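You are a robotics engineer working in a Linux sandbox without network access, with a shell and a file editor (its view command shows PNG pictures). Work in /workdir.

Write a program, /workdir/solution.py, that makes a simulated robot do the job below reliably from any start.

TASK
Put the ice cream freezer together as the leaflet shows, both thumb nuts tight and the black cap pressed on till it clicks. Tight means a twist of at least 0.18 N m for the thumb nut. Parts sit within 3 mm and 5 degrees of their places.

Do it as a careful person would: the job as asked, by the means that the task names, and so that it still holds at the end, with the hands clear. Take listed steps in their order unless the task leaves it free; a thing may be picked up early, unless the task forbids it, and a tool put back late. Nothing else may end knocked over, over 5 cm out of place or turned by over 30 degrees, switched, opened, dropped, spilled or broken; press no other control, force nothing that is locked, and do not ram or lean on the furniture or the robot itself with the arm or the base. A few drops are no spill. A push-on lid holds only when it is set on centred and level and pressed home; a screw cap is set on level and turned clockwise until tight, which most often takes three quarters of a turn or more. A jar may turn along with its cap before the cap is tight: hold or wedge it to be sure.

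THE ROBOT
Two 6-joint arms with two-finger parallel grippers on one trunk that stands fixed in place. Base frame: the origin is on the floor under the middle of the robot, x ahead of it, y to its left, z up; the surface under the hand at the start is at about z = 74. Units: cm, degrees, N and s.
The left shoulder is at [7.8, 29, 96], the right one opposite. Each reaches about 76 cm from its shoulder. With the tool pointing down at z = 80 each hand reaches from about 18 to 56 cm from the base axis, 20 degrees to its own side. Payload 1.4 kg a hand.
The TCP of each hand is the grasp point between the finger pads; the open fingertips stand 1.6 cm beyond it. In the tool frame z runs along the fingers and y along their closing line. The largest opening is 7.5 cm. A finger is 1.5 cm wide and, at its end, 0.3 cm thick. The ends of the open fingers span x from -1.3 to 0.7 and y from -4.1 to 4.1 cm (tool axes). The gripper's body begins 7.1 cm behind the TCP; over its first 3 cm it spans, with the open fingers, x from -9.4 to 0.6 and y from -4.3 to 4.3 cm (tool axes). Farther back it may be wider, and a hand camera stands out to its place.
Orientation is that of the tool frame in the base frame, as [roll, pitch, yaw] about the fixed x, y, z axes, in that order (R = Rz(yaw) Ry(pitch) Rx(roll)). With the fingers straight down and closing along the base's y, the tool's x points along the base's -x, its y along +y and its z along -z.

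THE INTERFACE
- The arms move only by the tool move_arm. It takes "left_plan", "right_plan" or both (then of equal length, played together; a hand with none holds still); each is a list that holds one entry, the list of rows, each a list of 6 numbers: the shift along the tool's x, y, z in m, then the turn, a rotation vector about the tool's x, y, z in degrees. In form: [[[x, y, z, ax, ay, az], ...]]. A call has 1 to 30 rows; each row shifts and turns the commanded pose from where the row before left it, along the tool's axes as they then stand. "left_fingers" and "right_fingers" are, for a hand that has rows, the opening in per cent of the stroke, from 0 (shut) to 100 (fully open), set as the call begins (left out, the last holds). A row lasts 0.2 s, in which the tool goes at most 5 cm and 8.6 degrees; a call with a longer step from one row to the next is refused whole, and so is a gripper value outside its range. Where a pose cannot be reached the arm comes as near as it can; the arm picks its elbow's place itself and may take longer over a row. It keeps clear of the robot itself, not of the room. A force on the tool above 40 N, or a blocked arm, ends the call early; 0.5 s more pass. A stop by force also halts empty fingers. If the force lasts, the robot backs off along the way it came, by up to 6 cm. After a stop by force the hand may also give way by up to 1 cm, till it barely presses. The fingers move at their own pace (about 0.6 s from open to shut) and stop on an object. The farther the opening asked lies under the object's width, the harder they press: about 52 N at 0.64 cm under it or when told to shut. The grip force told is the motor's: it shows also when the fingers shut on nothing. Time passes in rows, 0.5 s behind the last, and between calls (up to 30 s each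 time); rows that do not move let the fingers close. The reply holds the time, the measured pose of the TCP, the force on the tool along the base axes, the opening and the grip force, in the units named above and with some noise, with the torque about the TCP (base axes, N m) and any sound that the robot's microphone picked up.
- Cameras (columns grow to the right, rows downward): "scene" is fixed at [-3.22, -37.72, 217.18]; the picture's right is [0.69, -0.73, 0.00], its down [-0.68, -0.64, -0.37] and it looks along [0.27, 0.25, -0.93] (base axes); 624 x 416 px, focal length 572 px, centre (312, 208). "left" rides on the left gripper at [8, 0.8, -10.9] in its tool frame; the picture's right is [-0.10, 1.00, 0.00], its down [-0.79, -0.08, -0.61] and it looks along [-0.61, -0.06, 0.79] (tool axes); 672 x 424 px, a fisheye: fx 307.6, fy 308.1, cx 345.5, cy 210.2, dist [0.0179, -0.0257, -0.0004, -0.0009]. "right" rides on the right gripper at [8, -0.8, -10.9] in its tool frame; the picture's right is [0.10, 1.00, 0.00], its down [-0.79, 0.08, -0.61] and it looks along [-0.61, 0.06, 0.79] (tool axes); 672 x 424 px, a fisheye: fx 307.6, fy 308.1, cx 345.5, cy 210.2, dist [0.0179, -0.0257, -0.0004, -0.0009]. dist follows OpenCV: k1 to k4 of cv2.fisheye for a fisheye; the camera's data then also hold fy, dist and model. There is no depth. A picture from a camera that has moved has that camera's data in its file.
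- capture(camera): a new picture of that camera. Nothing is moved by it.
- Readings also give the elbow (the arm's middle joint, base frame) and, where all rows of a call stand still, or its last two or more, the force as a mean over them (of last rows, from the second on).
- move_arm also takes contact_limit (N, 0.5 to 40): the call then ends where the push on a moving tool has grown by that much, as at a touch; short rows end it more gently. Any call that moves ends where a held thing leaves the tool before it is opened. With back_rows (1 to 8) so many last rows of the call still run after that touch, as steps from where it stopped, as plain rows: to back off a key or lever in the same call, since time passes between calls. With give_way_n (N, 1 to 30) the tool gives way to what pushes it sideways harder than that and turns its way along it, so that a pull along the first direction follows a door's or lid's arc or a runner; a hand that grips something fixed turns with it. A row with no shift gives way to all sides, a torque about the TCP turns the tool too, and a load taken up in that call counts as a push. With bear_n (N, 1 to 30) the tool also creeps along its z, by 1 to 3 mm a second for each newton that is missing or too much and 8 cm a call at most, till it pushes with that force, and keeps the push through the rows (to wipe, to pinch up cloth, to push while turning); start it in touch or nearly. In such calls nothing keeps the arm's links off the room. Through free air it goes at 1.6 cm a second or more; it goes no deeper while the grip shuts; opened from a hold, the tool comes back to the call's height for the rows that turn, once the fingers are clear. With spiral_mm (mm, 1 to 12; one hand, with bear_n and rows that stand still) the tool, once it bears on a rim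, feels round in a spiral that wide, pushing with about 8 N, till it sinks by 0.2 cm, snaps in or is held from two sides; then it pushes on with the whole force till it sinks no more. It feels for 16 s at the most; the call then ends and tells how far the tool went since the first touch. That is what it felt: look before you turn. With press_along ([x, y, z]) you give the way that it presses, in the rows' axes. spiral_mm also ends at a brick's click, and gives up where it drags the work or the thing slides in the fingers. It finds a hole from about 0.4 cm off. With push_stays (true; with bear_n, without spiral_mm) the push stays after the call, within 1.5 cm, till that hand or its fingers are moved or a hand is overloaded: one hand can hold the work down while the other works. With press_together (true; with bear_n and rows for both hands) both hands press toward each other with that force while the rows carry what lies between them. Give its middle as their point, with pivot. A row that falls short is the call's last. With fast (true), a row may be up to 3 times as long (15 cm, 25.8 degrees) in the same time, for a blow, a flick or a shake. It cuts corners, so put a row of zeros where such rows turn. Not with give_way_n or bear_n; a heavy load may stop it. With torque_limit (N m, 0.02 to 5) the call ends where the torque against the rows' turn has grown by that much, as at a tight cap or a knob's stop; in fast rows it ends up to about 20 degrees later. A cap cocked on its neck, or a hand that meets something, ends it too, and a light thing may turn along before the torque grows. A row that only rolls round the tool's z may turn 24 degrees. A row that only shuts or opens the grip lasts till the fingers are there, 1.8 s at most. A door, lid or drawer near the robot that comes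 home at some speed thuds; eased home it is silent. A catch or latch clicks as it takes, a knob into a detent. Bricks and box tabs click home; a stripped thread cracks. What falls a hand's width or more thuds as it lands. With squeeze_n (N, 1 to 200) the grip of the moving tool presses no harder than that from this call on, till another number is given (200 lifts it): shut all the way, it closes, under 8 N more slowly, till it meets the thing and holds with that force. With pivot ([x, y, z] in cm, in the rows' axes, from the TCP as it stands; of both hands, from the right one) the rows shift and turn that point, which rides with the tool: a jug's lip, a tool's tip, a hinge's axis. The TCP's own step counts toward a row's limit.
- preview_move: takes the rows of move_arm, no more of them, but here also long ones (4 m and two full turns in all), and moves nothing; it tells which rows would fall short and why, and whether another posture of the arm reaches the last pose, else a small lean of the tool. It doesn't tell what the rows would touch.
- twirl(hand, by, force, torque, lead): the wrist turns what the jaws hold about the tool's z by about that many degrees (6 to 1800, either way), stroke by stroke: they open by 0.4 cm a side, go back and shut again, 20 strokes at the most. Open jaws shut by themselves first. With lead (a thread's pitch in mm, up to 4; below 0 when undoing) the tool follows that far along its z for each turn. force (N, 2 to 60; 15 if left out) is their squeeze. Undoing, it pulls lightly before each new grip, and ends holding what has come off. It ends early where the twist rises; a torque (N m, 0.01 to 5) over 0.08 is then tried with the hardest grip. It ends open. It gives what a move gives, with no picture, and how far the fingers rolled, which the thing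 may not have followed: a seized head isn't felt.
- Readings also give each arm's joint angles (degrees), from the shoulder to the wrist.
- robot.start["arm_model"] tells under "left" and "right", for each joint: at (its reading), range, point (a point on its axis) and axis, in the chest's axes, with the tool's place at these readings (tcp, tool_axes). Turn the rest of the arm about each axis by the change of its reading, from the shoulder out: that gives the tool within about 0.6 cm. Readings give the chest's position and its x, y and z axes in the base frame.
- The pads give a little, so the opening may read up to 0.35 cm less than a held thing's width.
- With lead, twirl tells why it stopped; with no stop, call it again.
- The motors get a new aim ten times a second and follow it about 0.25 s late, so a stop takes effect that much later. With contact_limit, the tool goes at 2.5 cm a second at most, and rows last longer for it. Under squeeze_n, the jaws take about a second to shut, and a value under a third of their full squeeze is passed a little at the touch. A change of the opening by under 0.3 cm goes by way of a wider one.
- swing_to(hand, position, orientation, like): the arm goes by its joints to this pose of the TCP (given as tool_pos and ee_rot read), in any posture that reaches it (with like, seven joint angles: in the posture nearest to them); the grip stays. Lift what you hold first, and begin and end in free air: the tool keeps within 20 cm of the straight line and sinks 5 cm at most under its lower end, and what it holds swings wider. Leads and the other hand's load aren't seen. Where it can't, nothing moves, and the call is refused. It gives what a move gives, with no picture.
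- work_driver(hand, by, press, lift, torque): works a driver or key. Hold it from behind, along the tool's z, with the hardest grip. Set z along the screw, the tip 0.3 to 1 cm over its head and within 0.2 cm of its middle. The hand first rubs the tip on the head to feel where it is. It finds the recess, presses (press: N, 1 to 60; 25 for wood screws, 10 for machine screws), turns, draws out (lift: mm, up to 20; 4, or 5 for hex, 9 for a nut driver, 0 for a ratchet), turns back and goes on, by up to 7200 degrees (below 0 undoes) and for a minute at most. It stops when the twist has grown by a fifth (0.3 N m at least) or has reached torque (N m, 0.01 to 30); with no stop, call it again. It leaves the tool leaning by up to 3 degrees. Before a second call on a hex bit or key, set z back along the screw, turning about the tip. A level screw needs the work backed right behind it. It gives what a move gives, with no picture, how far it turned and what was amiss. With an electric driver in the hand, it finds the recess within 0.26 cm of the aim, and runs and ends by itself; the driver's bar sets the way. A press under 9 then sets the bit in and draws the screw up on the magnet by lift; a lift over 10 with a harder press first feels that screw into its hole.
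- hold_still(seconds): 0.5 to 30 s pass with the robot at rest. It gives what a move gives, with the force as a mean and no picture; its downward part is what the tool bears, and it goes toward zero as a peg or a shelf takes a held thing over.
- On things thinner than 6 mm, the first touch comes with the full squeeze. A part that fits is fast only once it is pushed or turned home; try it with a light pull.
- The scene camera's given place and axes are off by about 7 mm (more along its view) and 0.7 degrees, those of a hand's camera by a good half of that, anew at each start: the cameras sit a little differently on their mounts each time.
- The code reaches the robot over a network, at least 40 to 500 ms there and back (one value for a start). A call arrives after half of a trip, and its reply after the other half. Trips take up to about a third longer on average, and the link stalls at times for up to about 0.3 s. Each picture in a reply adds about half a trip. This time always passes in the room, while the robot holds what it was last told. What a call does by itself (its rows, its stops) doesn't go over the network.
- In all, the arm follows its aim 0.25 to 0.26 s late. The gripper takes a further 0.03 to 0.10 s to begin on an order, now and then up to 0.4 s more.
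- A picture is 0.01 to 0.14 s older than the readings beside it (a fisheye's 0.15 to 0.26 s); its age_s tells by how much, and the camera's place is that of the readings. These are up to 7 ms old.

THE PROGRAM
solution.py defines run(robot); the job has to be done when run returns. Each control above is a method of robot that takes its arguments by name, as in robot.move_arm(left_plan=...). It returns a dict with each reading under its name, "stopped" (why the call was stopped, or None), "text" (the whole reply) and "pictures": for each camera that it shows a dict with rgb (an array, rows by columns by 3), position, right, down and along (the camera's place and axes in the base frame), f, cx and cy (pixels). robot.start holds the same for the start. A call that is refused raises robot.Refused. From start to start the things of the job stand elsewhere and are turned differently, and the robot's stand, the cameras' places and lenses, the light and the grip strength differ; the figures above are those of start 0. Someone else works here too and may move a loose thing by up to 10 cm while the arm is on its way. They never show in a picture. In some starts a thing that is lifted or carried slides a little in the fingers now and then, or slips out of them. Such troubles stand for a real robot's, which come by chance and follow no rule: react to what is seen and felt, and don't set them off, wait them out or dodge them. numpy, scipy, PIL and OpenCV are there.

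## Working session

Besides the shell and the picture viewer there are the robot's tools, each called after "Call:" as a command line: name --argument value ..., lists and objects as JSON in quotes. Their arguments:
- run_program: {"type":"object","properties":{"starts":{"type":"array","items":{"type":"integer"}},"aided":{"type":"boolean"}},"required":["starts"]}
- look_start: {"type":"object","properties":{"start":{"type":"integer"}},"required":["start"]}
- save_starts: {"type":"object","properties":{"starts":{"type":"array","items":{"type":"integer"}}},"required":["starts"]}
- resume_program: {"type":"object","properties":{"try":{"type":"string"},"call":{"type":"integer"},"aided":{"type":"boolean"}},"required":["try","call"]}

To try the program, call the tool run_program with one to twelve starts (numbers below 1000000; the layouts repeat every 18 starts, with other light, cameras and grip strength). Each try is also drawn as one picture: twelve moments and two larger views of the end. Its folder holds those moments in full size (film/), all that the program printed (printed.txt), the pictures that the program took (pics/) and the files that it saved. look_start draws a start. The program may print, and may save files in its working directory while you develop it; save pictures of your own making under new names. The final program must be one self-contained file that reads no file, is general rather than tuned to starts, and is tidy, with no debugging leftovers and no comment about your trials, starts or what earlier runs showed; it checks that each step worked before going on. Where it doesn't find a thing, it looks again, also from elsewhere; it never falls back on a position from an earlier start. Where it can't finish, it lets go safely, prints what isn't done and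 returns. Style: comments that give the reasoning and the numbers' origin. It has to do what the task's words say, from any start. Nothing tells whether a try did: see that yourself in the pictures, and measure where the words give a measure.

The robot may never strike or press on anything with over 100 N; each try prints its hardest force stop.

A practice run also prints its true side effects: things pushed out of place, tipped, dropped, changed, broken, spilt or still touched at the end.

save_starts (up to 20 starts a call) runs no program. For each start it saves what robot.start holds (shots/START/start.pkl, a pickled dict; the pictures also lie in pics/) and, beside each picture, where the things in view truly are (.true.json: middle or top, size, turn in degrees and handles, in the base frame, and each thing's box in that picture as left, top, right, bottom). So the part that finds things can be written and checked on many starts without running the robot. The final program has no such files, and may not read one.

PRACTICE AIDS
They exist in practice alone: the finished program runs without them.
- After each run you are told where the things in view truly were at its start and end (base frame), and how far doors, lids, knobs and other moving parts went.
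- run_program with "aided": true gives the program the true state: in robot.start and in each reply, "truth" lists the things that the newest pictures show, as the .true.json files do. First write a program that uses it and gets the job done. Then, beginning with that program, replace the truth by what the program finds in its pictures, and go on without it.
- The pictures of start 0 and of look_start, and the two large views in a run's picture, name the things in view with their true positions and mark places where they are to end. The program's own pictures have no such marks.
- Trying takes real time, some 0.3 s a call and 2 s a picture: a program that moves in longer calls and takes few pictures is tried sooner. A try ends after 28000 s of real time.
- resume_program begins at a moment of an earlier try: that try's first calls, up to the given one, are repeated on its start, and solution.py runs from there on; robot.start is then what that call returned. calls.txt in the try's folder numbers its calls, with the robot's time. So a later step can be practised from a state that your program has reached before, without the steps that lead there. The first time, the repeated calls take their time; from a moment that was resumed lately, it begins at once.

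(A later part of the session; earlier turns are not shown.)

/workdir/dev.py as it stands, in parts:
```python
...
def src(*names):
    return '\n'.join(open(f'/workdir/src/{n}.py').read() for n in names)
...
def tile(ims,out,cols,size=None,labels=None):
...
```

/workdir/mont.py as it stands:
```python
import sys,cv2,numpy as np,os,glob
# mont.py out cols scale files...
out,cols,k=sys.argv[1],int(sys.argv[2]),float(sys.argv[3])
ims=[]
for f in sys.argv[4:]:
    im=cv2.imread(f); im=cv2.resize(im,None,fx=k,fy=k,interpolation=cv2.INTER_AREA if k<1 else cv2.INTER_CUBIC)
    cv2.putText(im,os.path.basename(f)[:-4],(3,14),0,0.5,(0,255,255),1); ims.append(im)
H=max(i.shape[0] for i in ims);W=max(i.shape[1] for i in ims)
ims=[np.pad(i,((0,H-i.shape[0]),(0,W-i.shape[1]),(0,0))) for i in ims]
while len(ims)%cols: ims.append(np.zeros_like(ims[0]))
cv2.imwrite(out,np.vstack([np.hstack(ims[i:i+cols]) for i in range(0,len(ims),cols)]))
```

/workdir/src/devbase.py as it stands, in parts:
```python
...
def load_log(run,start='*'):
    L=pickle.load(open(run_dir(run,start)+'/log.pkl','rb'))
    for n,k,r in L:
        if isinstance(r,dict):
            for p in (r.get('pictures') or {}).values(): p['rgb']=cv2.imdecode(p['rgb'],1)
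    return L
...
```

```bash
cd /workdir && cut -c1-190 runs/009_start2/dbg.txt | sed "s/'name': //; s/'centre': //; s/'foot_top_z': //"
```

```text
  see 0 left pail 668:0.88/2.2, bridge 99:0.95/2.1, lid 99:0.63/2.4, canister 105:0.81/1.2, dasher 435:0.75/0.8, nut 30:0.69/0.5, nut 37:0.67/0.4, cap 18:0.84/0.5
  see 0 right pail 373:0.94/1.6, bridge 124:0.97/1.5, crank 83:0.89/0.7, lid 56:0.84/1.3, canister 86:0.92/1.3, dasher 319:0.86/1.1, nut 37:0.67/1.3, nut 38:0.73/0.9, cap 17:0.96/1.9
PICK canister left cost 0.07979642999860587 lean 8.03383672533107 at [47.55 31.53 84.87]
  see 3 left pail 851:0.91/3.0, canister 366:0.83/3.0
  see 5 left pail 772:0.93/1.2, canister 388:0.79/1.5
at grip left # 6 true [47.49 31.5  84.83] err [-0.07 -0.04 -0.02] [-0.04  0.17 -0.03] F [-0.5  0.4  2.7] [-0.02  0.04 -0.03] w 2.51 0.0
shut left # 7 true [47.55 31.5  84.69] err [-0.01 -0.04 -0.16] [-0.03 -0.03 -0.03] F [-1.6  0.4  2. ] [-0.02 -0.05 -0.05] w 0.43 57.3
  see 9 left pail 799:0.93/1.9, canister 333:0.85/1.3
lifted left # 9 true [47.18 31.43 86.03]  F [-0.5  0.3 -3.8] [-0.09 -0.06 -0.02] w 0.43 57.0
   in hand moved [-0.11  0.04  0.05 -0.37  0.81 -1.34]
      truth {'cream canister', [47.5, 35.2, 81.0], 'yaw': -106.0, 'tilt': 2, [75.2, 86.7]}
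=== state canister_held at call 9
  see 11 left pail 511:0.94/2.0, canister!! 331:0.28/1.4
   gate pail 12.89 off [-0.12 -0.19  0.83] [-0.31 -0.34 -0.13] sd [0.02 0.03 0.03] F [ 0.3  0.9 -1. ]
  see 12 left pail 510:0.94/0.7, canister!! 332:0.28/1.5
   gate pail 2.11 off [-0.12 -0.2  11.61] [-0.25 -0.34 -0.15] sd [0.02 0.03 0.02] F [ 0.3  0.9 -1. ]
  see 14 left pail 1042:0.84/4.0, canister!! 332:0.29/1.1
   gate pail 2.11 off [ 0.29 -0.28  0.06] [-0.02 -0.07 -0.57] sd [0.02 0.03 0.02] F [ 0.7 -0.7 -0.7]
  see 16 left pail 1060:0.86/3.4, canister!! 335:0.31/1.4
   gate pail 2.11 off [ 0.3  -0.15 -0.3 ] [-0.12 -0.14 -0.17] sd [0.02 0.03 0.02] F [ 5.4 -2.8 -1.7]
  see 18 left pail 1059:0.85/1.5, canister!! 335:0.29/1.3
   gate pail 2.11 off [ 0.29 -0.14 -0.2 ] [-0.18 -0.27 -0.07] sd [0.02 0.03 0.02] F [ 5.1 -3.1 -3.1]
  see 20 left pail 1059:0.84/0.6, canister!! 334:0.27/1.4
   gate pail 2.11 off [ 0.12 -0.06  0.01] [-0.15 -0.22  0.15] sd [0.02 0.03 0.02] F [ 8.3 -3.1 -3.1]
      truth {'cream canister', [44.9, 15.8, 81.7], 'yaw': -133.0, 'tilt': 1, [76.0, 87.4]}
      truth {'dasher', [34.2, 34.9, 81.9], 'yaw': -85.0, 'tilt': 0, [74.0, 89.8]}
   sunk [ 0.28 -0.16  0.35] F [ 0.1 -1.8  3.1]
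  see 23 left pail 1110:0.86/0.8, canister 325:0.71/4.6
   seen [0.04 0.09 0.05] [ 0.19 -1.66  0.1 ]
      truth {'cream canister', [45.0, 15.7, 80.8], 'yaw': -133.0, 'tilt': 1, [75.2, 86.5]}
  see 26 left pail 1010:0.85/3.3, canister 321:0.93/2.1
   released canister [  -0.01    0.15    1.15    0.25   -0.   -164.77]
      truth {'cream canister', [45.0, 15.8, 80.8], 'yaw': -133.0, 'tilt': 0, [75.2, 86.4]}
=== state canister at call 26
PICK dasher left cost 0.4036257543084303 lean 16.016996953390276 at [33.72 34.65 86.91]
  see 28 left pail 595:0.93/1.9, dasher 621:0.76/2.3
  see 30 left pail 566:0.94/1.9, dasher 799:0.78/1.8
at grip left # 31 true [33.76 34.71 86.95] err [0.03 0.07 0.06] [-0.03 -0.06  0.54] F [0.3 1.2 2.4] [-0.02  0.04 -0.04] w 2.97 0.0
shut left # 32 true [33.75 34.7  86.92] err [0.02 0.06 0.02] [-0.09  0.02  0.54] F [-0.3 -0.1  2.1] [ 0.03  0.11 -0.02] w 0.89 56.6
  see 34 left pail 576:0.93/1.0, dasher 751:0.78/1.4
lifted left # 34 true [33.27 34.59 89.  ]  F [ 0.   1.5 -3.6] [-0.03 -0.09 -0.04] w 0.89 57.2
   in hand moved [-0.01  0.18 -0.07  0.58 -0.14  0.01]
      truth {'dasher', [33.7, 34.8, 84.0], 'yaw': -85.0, 'tilt': 1, [76.0, 92.0]}
=== state dasher_held at call 34
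  see 36 left pail 450:0.92/2.0, canister 181:0.90/1.2, dasher!! 759:0.40/0.6
   gate canister 11.2 off [0.1  0.04 0.49] [0.7  0.2  0.23] sd [0.02 0.03 0.05] F [ 6.8 -2.4  1.7]
  see 38 left pail 477:0.94/1.0, canister 182:0.92/0.8, dasher!! 755:0.38/0.6
   gate canister 11.2 off [-0.07 -0.14 -0.13] [ 0.26  0.31 -0.38] sd [0.02 0.03 0.04] F [ 6.  -2.2  1.9]
  see 40 left pail 474:0.94/0.5, canister 186:0.94/0.6, dasher!! 757:0.39/0.8
   gate canister 11.2 off [-0.01  0.01 -0.08] [ 0.19 -0.02 -0.18] sd [0.02 0.03 0.04] F [ 6.1 -2.5  0.7]
      truth {'dasher', [44.9, 15.8, 94.4], 'yaw': -147.0, 'tilt': 1, [86.4, 102.3]}
   sunk [0.1  0.04 0.06] F [ 0.6 -0.9  1.2]
  see 42 left pail 962:0.78/1.1, dasher!! 325:0.40/1.9
   seen [0.12 0.09 0.08] [-0.26 -0.36  0.35]
      truth {'dasher', [45.0, 16.0, 83.5], 'yaw': -146.0, 'tilt': 0, [75.6, 91.4]}
  see 45 left pail 794:0.85/0.7, dasher 398:0.60/3.7
   released dasher [   0.05    0.34    1.47   -0.23    0.37 -175.11]
      truth {'dasher', [45.0, 16.0, 83.5], 'yaw': -146.0, 'tilt': 0, [75.6, 91.4]}
=== state dasher at call 45
PICK lid left cost 0.07400065047461496 lean 8.025107440286092 at [44.89 51.86 76.79]
  see 47 left lid 319:0.59/0.9
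  see 49 left lid 327:0.67/2.6
at grip left # 51 true [44.89 51.85 76.82] err [0.03 0.03 0.03] [ 0.07 -0.31  0.06] F [-0.2  0.2  2.2] [0.02 0.06 0.01] w 5.12 0.1
shut left # 52 true [44.84 51.8  76.72] err [-0.03 -0.02 -0.08] [ 0.03 -0.1   0.08] F [-2.4 -1.3  1.4] [ 0.07  0.03 -0.02] w 3.1 56.8
  see 54 left lid 305:0.68/0.8
lifted left # 54 true [44.64 51.63 78.54]  F [ 0.4  0.  -3.2] [ 0.03 -0.04 -0.03] w 3.1 57.3
   in hand moved [ 0.01 -0.02 -0.03  0.65  0.67 -0.25]
      truth {'canister lid', [44.7, 51.6, 76.9], 'yaw': -102.0, 'tilt': 1, [75.7, 78.2]}
=== state lid_held at call 54
  see 56 left pail 603:0.91/0.7, dasher!! 190:0.54/1.0, lid 303:0.69/1.0
   gate dasher 15.8 off [-0.21 -0.63  0.67] [-0.31  0.35 -0.43] sd [0.05 0.08 0.08] F [ 4.  -0.5  0.8]
  see 58 left pail 660:0.92/0.9, dasher 149:0.69/1.3, lid 306:0.70/0.4
   gate dasher 15.8 off [-0.18  0.03 -0.03] [ 0.11  0.29 -0.2 ] sd [0.03 0.05 0.06] F [ 6.3 -1.6  0.8]
  see 60 left pail 641:0.91/1.1, dasher 172:0.61/0.7, lid 306:0.67/0.3
   gate dasher 15.8 off [0.01 0.03 0.12] [ 0.16 -0.11 -0.25] sd [0.02 0.04 0.05] F [-2.9  0.8 -3.1]
  see 61 left pail 637:0.91/0.6, canister 157:0.93/1.0, lid 306:0.68/0.2
   gate canister 11.2 off [0.12 0.18 4.95] [ 0.17 -0.12 -0.42] sd [0.01 0.01 0.02] F [-2.9  0.8 -3.1]
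  see 63 left pail 804:0.91/1.7, canister 83:0.80/1.5, lid 290:0.73/0.9
   gate canister 11.2 off [0.04 0.17 0.35] [ 0.11 -0.18 -0.07] sd [0.01 0.01 0.02] F [ 0.6 -0.1  1.7]
  see 65 left pail 804:0.91/2.0, canister 45:0.93/0.8, lid 287:0.82/0.6
   gate canister 11.2 off [-0.01  0.14  0.05] [0.1  0.   0.12] sd [0.01 0.01 0.02] F [0.8 0.5 1.2]
  see 67 left pail 813:0.91/0.8, canister 42:0.89/0.4, lid 290:0.79/0.7
   gate canister 11.2 off [-0.03  0.08  0.01] [ 0.02 -0.04  0.09] sd [0.01 0.01 0.02] F [-1.3  2.   1. ]
  see 69 left pail 824:0.91/0.9, canister 42:0.92/0.9, lid 287:0.80/0.6
   gate canister 11.2 off [ 0.03  0.03 -0.13] [0.15 0.08 0.08] sd [0.01 0.01 0.02] F [-6.4  2.8 -2.1]
      truth {'dasher', [45.0, 15.9, 83.5], 'yaw': -146.0, 'tilt': 0, [75.6, 91.5]}
      truth {'canister lid', [45.0, 15.8, 87.7], 'yaw': -150.0, 'tilt': 2, [86.3, 89.0]}
   sunk [ 0.04 -0.01 -0.07] F [1.2 0.1 2.5]
  see 71 left pail 824:0.90/2.2, lid!! 279:0.54/1.3
   seen [ 0.01  0.02 -0.09] [0.1  0.07 0.06]
      truth {'canister lid', [45.0, 15.8, 87.1], 'yaw': -150.0, 'tilt': 1, [85.7, 88.4]}
  see 74 left pail 749:0.92/0.3, lid 288:0.67/0.6
   released lid [   0.04    0.19   11.93    0.24   -0.37 -179.76]
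      truth {'canister lid', [45.0, 15.8, 87.0], 'yaw': -150.0, 'tilt': 0, [85.8, 88.1]}
=== state lid at call 74
PICK bridge right cost 3.794095696731114 lean 40.025384976264036 at [ 50.72 -18.72  76.53]
  see 78 right pail 208:0.86/3.1, bridge 279:0.85/2.7
  see 80 right pail 153:0.86/0.7, bridge 238:0.74/1.7
at grip right # 83 true [ 50.83 -18.73  76.5 ] err [ 0.08 -0.   -0.02] [-0.14 -0.03 -0.  ] F [-0.8 -0.2  0.2] [-0.06  0.02  0.  ] w 5.02 0.1
shut right # 84 true [ 50.85 -18.67  76.52] err [0.1  0.06 0.  ] [ 0.06 -0.04 -0.11] F [-1.6 -0.4 -0.1] [0.06 0.02 0.02] w 2.97 57.2
  see 86 right pail 108:0.92/0.7, bridge 192:0.67/1.8
lifted right # 86 true [ 50.21 -18.72  77.95]  F [-1.  -1.5 -3.3] [ 0.   -0.07  0.05] w 2.97 57.1
   in hand moved [-0.15 -0.03 -0.02 -0.52 -0.17 -0.01]
      truth {'bridge', [50.2, -18.1, 77.1], 'yaw': -92.0, 'tilt': 2, [76.5, 77.6]}
=== state bridge_held at call 86
   # 87 move_arm stopped in row 8 (right hand): the held thing left the tool; the commanded pose is now the measured one {'stopped in row 8 (right hand)': 'the held thing left the tool; the 
  see 88 right pail 164:0.92/3.1, bridge!! 164:0.08/0.2
   gate dasher 15.8 off [  5.94 -36.51  -0.3 ] [ 0.32  1.16 59.13] sd [0.11 0.12 0.14] F [1.3 0.2 2.2]
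  see 91 right pail 284:0.98/1.9, bridge!! 162:0.14/0.6
   gate dasher 15.8 off [-0.   -0.12 -0.13] [0.32 1.94 0.12] sd [0.03 0.04 0.05] F [-5.6 -9.1 -2.3]
  see 92 right pail 286:0.97/0.6, bridge!! 164:0.13/0.7
   gate pail 15.9 off [0.   0.14 1.17] [0.34 1.94 0.15] sd [0.01 0.01 0.01] F [-5.6 -9.1 -2.3]
  see 94 right pail 276:0.98/1.1, bridge!! 164:0.14/0.3
   gate pail 15.9 off [0.11 0.28 1.19] [ 1.4  -0.62 -0.12] sd [0.02 0.01 0.01] F [3.8 6.2 5. ]
  see 96 right pail 280:0.99/4.2, bridge!! 163:0.12/0.6
   gate pail 15.9 off [0.09 0.28 1.13] [ 1.39 -0.59 -0.08] sd [0.01 0.01 0.01] F [-3.4 -6.4  3.2]
  see 98 right pail 282:0.99/1.5, bridge!! 164:0.11/0.3
   gate pail 15.9 off [0.11 0.26 1.14] [ 1.09 -0.79 -0.02] sd [0.01 0.01 0.01] F [-5.4 -7.1  4.2]
  see 100 right pail 279:0.98/4.2, bridge!! 164:0.15/0.2
   gate pail 15.9 off [0.17 0.29 1.15] [ 1.14 -0.89 -0.  ] sd [0.01 0.01 0.01] F [-4.3 -5.3  6.2]
      truth {'dasher', [45.2, 16.0, 83.5], 'yaw': -144.0, 'tilt': 1, [75.6, 91.5]}
      truth {'bridge', [50.3, -18.3, 75.7], 'yaw': -76.0, 'tilt': 0, [75.2, 76.1]}
   sunk [ 0.39  0.86 -0.1 ] F [-4.5 -6.   4.4]
  see 103 right pail 583:0.86/5.0, bridge!! 167:0.35/1.5
   seen [0.29 1.07 0.  ] [ 2.18 -1.35  0.59]
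      truth {'bridge', [50.3, -18.3, 75.7], 'yaw': -76.0, 'tilt': 0, [75.2, 76.1]}
  see 106 right pail 575:0.80/2.2, bridge!! 168:0.28/2.4
   released bridge [   0.78    0.79   14.19    3.49    1.98 -179.33]
      truth {'bridge', [50.3, -18.3, 75.7], 'yaw': -76.0, 'tilt': 0, [75.2, 76.1]}
=== state bridge at call 106
```

```bash
cd /workdir && R=runs/009_start2; python3 mont.py v/a.png 3 0.45 $R/o011_left.jpg $R/o036_left.jpg $R/o054_left.jpg $R/o060_left.jpg $R/o074_left.jpg $R/o080_right.jpg $R/o086_right.jpg $R/o088_right.jpg $R/o091_right.jpg; grep -n "87 " $R/calls.txt; ls $R/pics | head -20
```

```text
87:87 156.9 s move_arm
000_left.json
000_left.png
000_right.json
000_right.png
000_scene.json
000_scene.png
004_left.json
004_left.png
007_left.json
007_left.png
012_left.json
012_left.png
015_left.json
015_left.png
016_left.json
016_left.png
018_left.json
018_left.png
021_left.json
021_left.png
```

View /workdir/v/a.png

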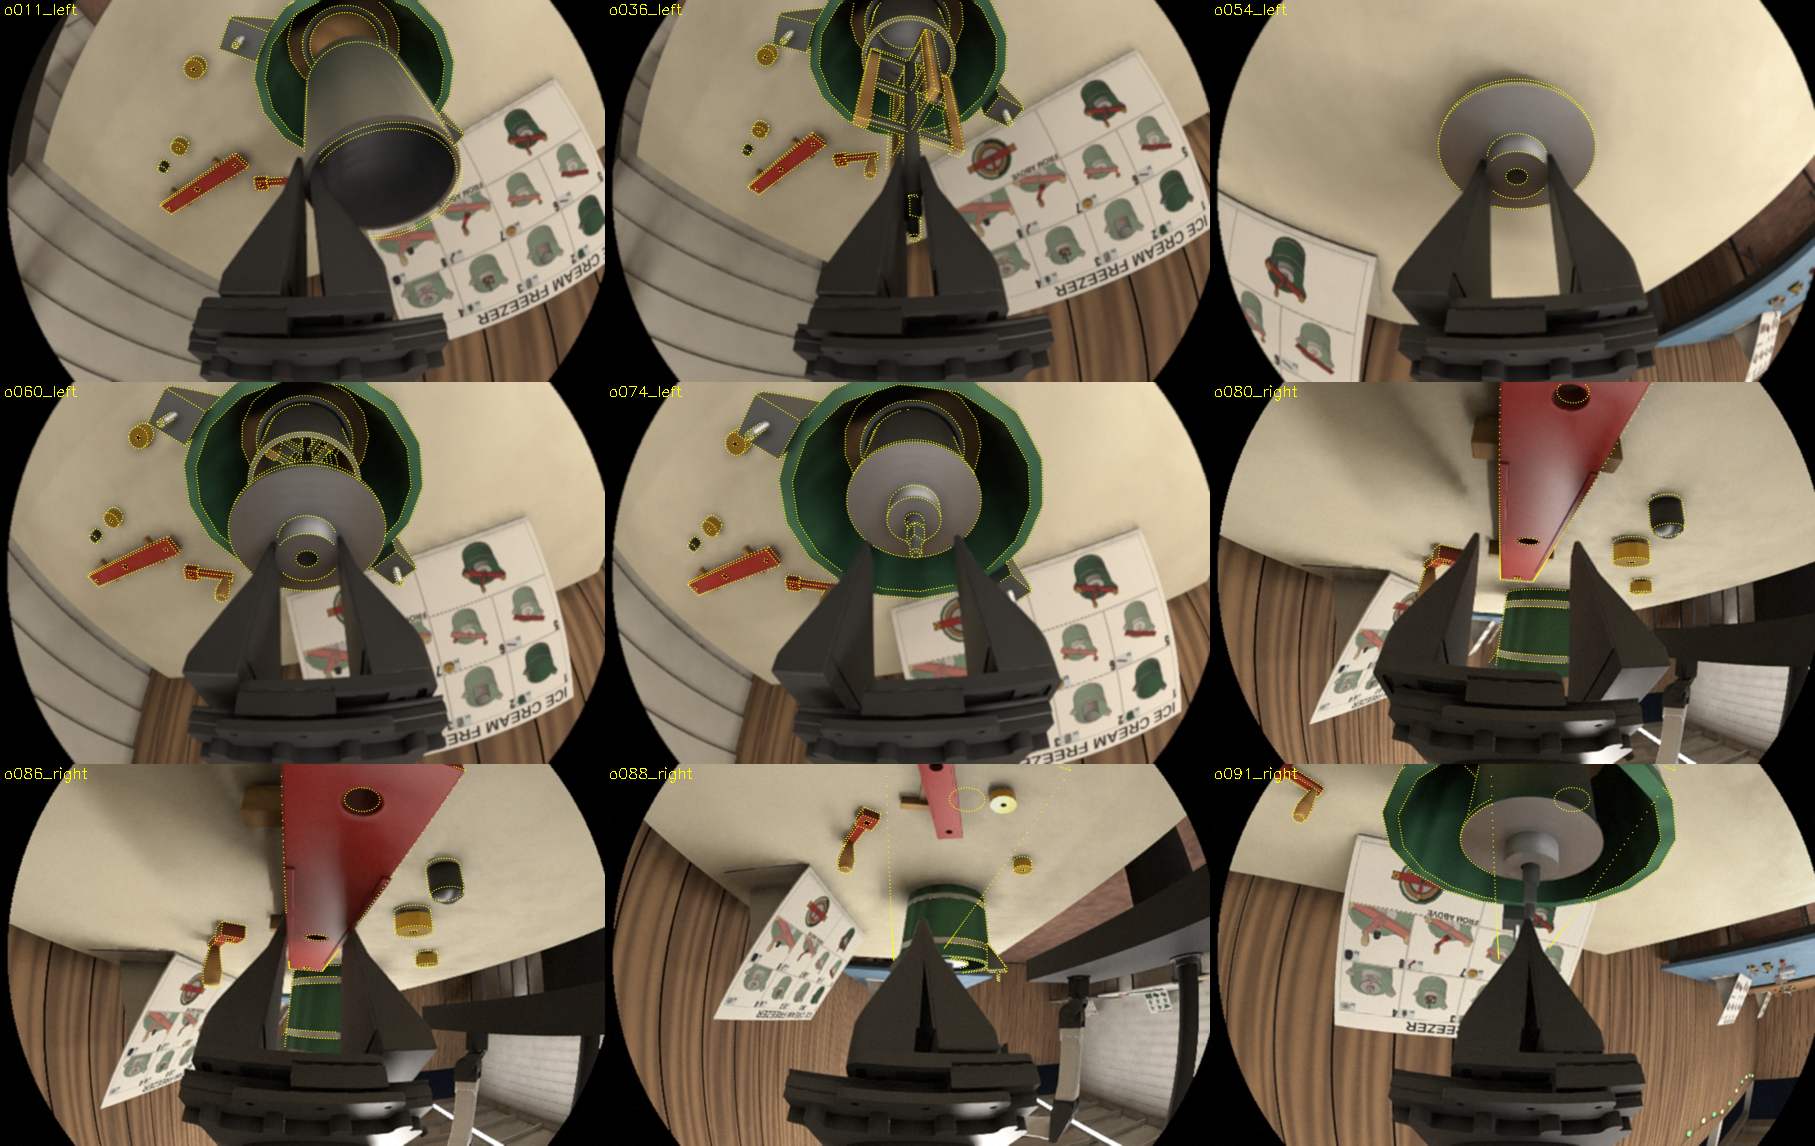

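```bash
cd /workdir && cat > z.py <<'E'
# z.py run start out k  call:x0,y0,x1,y1 ...   crops of raw pictures (gamma lifted)
from dev import *
exec(src('geom','devbase'))
L=load_log(sys.argv[1],sys.argv[2]);ims=[];k=float(sys.argv[4])
for a in sys.argv[5:]:
    n,b=a.split(':');x0,y0,x1,y1=map(int,b.split(','));im=list(L[int(n)][2]['pictures'].values())[-1]['rgb'][y0:y1,x0:x1,::-1]
    ims.append((255*(cv2.resize(np.ascontiguousarray(im),None,fx=k,fy=k,interpolation=cv2.INTER_CUBIC)/255.)**.7).astype(np.uint8))
tile(ims,sys.argv[3],min(3,len(ims)),labels=sys.argv[5:])
E
python3 z.py 9 2 v/a.png 2.6 78:260,0,500,240 80:260,0,500,240 86:260,0,500,240 54:220,60,460,260 91:240,0,480,200 74:220,30,460,230; cat src/ba.py src/shapes1.py t7.py
```

```text
def dpose(x): return pose(x[:3],rot(x[3:]))
def bundle(items,build,shape,sig,poses,psig,reaches,strong=False,verbose=True):
    """items: dicts view, key (pose key), fn(x6)->T_cam_obj, arg for build, others. shape: dict; sig: dict of free names"""
    names=list(sig);s0=np.array([shape[n] for n in names],float);s=s0.copy();keys=list(poses);ns=len(names)
    x=np.concatenate([s]+[poses[k] for k in keys]);x0=np.concatenate([s0]+[np.zeros(6) for k in keys])
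    W0=np.concatenate([[1/sig[n]**2 for n in names]]+[1/np.array(psig)**2]*len(keys))
    for reach in reaches:
        cache={}
        def meshes(arg):
            if arg not in cache:
                sh=dict(shape,**dict(zip(names,x[:ns])));m=build(sh,arg)
                cache[arg]=(m,[(build(dict(sh,**{n:sh[n]+1e-3}),arg).points-m.points)/1e-3 for n in names])
            return cache[arg]
        data=[]
        for it in items:
            m,dP=meshes(it.get('arg'));o=ns+6*keys.index(it['key']);xp=x[o:o+6];T=it['fn'](xp);v=it['view']
            ol=Outline(v,m,T,it.get('others',()),2.5);off,w=ol.match(v,reach)
            if strong: w=w*ol.strong
            it['ol']=ol;it['off']=off;it['w']=w;it['T']=T
            if not len(w): continue
            u,vv=m.ends[ol.edge].T
            J=np.zeros((len(w),len(x)))
            for i,d in enumerate(dP):
                dp=d[u]*ol.share+d[vv]*(1-ol.share)
                J[:,i]=np.sum((v.project(apply(T,ol.points+dp*1e-3))-ol.pixels)*ol.normals,1)/1e-3
            for i in range(6):
                J[:,o+i]=np.sum((v.project(apply(it['fn'](xp+np.eye(6)[i]*1e-3),ol.points))-ol.pixels)*ol.normals,1)/1e-3
            data.append((J,off,w))
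        J,off,w=[np.concatenate(a) for a in zip(*data)]
        dx=np.zeros(len(x))
        for k in range(6):
            r=off-J@dx;c=max(0.5,reach/4);ww=w/(1+(r/c)**2)/max(1,c)**2
            H=J.T@(J*ww[:,None])+np.diag(W0);dx=np.linalg.solve(H,J.T@(ww*off)-W0*(x-x0))
        x=x+dx
    if verbose: print('median |r|',np.median(np.abs(r[w>0.5])),'n',len(r));sd=np.sqrt(np.diag(np.linalg.inv(H)));print(', '.join(f'{n}={x[i]:.3f}({sd[i]:.3f})' for i,n in enumerate(names)))
    shape.update(zip(names,x[:ns]))
    for i,k in enumerate(keys): poses[k]=x[ns+6*i:ns+6*i+6]
def nominal_mount(h):
    s=1 if h=='left' else -1
    return pose([8,0.79*s,-10.94],Rotation.from_matrix([[-0.0976*s,-0.7867,-0.6096],[0.9952,-0.0773*s,-0.0596*s],[0,-0.6124,0.7905]]).as_matrix())
def mark(r,z,paint,sides=16,phase=0,at=(0,0,0)):
    return lathe([(r+0.03,z+0.003,paint),(r,z+0.003,'hole'),(0,z+0.003,'hole')],sides,phase,at)
def canister(s,arg=None): return Mesh(lathe([(0,0,'tin'),(s['r'],0,'tin'),(s['r'],s['h'],'tin'),(s['ri'],s['h'],'tin'),(s['ri'],s['f'],'tin'),(0,s['f'],'tin')],40))
def lid(s,arg=None): return Mesh(lathe([(0,0,'tin'),(s['rp'],0,'tin'),(s['rp'],s['z0'],'tin'),(s['r'],s['z0'],'tin'),(s['r'],s['z1'],'tin'),(s['rk'],s['z2'],'tin'),(s['rk'],s['h'],'tin'),(s['rh'],s['h'],'hole'),(0,s['h'],'hole')],40))
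def dasher(s,arg=None):
    ps=[lathe([(0,0.1,'steel'),(s['r'],0.1,'steel'),(s['r'],s['z1'],'steel'),(0,s['z1'],'steel')],16),block((-s['q'],s['q']),(-s['q'],s['q']),(s['z1'],s['z2']),'steel'),
        lathe([(s['p'],s['z2'],'steel'),(s['p'],s['h']-.12,'steel'),(s['p']-.1,s['h'],'steel'),(0,s['h'],'steel')],12)]
    for a in range(0,360,90):
        T=upright((0,0,0),a)
        ps+=[placed(p,T) for p in [block((s['bi'],s['bo']),(-s['bt'],s['bt']),(s['b0'],s['b1']),'wood'),block((0.3,s['fo']),(-s['fw'],s['fw']),(0,s['fh']),'steel'),
            block((0.3,s['bi']),(-s['cw'],s['cw']),(s['c1']-s['ch'],s['c1']+s['ch']),'steel'),block((0.3,s['bi']),(-s['cw'],s['cw']),(s['c2']-s['ch'],s['c2']+s['ch']),'steel')]]
    return Mesh(*ps)
def bridge(s,arg=None): return Mesh(block((-s['l'],s['l']),(-s['w'],s['w']),(0,s['h']),'red'),mark(s['rc'],s['h'],'red'),*[mark(s['re'],s['h'],'red',at=(g*s['x'],0,0)) for g in (-1,1)])
def crank(s,arg=None):
    k=[(s['k0'],s['a1'],'wood'),(s['k1'],s['kz1'],'wood'),(s['k2'],s['kz2'],'wood'),(s['k3'],s['kz3'],'wood'),(s['k4'],s['h'],'wood'),(0,s['h'],'wood')]
    return Mesh(block((-s['u'],s['u']),(-s['u'],s['u']),(0,s['uh']),'red'),mark(s['q']*2**.5,s['uh'],'red',4,45),block((s['u'],s['l']),(-s['w'],s['w']),(s['a0'],s['a1']),'red'),lathe(k,20,at=(s['kx'],0,0)))
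def nut(s,arg=None): return Mesh(lathe([(0,0,'brass'),(s['r'],0,'brass'),(s['r'],s['h'],'brass'),(s['rh'],s['h'],'hole'),(0,s['h'],'hole')],32))
def cap(s,arg=None): return Mesh(lathe([(0,0,'black'),(s['r'],0,'black'),(s['r'],s['z1'],'black'),(s['r2'],s['z2'],'black'),(s['r3'],s['z3'],'black'),(0,s['h'],'black')],24))
SH=dict(
 canister=(canister,dict(r=4,h=11.2,ri=3.75,f=0.3),'cream canister',dict(ri=.2,f=.2)),
 lid=(lid,dict(rp=3.65,z0=.6,r=4.25,z1=.85,z2=.85,rk=1.4,h=2.35,rh=.5),'canister lid',dict(z0=.2,z1=.2,z2=.2,rk=.2,rh=.1)),
 dasher=(dasher,dict(r=.42,z1=13.6,q=.3,z2=14.8,p=.22,h=15.8,bi=2.7,bo=3.5,bt=.28,b0=.3,b1=9.5,fo=3.4,fw=.3,fh=.3,cw=.18,ch=.18,c1=5,c2=9),'dasher',dict(r=.1,z1=.4,q=.1,z2=.4,p=.1,bi=.2,bt=.1,b0=.3,b1=.5,fo=.2,fw=.1,fh=.2,cw=.1,ch=.1,c1=.6,c2=.5)),
 bridge=(bridge,dict(l=11.3,w=1.5,h=.9,rc=.55,re=.35,x=10),'bridge',dict(rc=.1,re=.1,x=.1,w=.05,h=.05)),
 crank=(crank,dict(u=1.1,uh=1.2,q=.35,l=6.7,w=.6,a0=0,a1=.8,kx=6,k0=.5,k1=.7,kz1=2,k2=.9,kz2=3.4,k3=.8,kz3=4.6,k4=.5,h=5),'crank',dict(uh=.3,q=.1,l=.3,w=.1,a0=.2,a1=.3,kx=.2,k0=.1,k1=.1,k2=.1,kz2=.4,k3=.1,k4=.15)),
 nut=(nut,dict(r=1.38,h=1.5,rh=.3),'thumb nut',dict(rh=.1,h=.05)),
 cap=(cap,dict(r=.95,z1=1.2,r2=.8,z2=1.55,r3=.45,z3=1.74,h=1.8),'crank cap',dict(z1=.3,r2=.1,r3=.15)))
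def part_pose(name,t):
    T=tpose(t)
    return T@pose([-2.9,0,0]) if name=='crank' else T
from dev import *
exec(src('geom','vis0','exp_base','ba','shapes0','shapes1'))
V=[]
for run in ['004_start2']:
    for h in ['left','right']:
        W=hand_views(run,h);M=mount_from([v for v in W if v.w>1][::3])
        for v in W: mask_hand(v,inv(M),v.w);v.M=M;v.run=run
        V+=W
for name in sys.argv[1:]:
    build,shape,tn,sig=SH[name];mesh=build(shape);items=[];poses={}
    for v in V:
        for t in v.truth.get(tn,[]):
            T=inv(v.tool@v.M)@part_pose(name,t);c=apply(T,mesh.points.mean(0))
            if np.linalg.norm(c)>(30 if name in('canister','dasher','bridge') else 24) or not v.usable(v.project(c)): continue
            T,sc=coarse(v,mesh,T,45);T,sc=coarse(v,mesh,T,6,2)
            if len(Outline(v,mesh,T).pixels)<25: continue
            o=mesh.points.mean(0);T0=T@pose(o)
            it=dict(view=v,key=len(items),fn=lambda x,T0=T0,o=o:T0@dpose(x)@pose(-o),lab=v.run[:3]+v.h+str(v.i))
            p={it['key']:np.zeros(6)};bundle([it],build,shape,{},p,[1]*3+[2.5]*3,(8,6,4,3,2),verbose=False)
            sup=np.mean(it['w']*(abs(it['off'])<1.5));print(name,it['lab'],round(sup,2),round(np.linalg.norm(c),1))
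            if sup>0.45: items.append(it);poses.update(p)
    bundle(items,build,shape,sig,poses,[1]*3+[2.5]*3,(5,4,4,3,3,2,2,2))
    tile([draw(it['view'],[it['ol'].pixels],5,'auto',pad=10) for it in items[-10:]],f'v/{name}.png',5,(400,400),[it['lab'] for it in items[-10:]])
```

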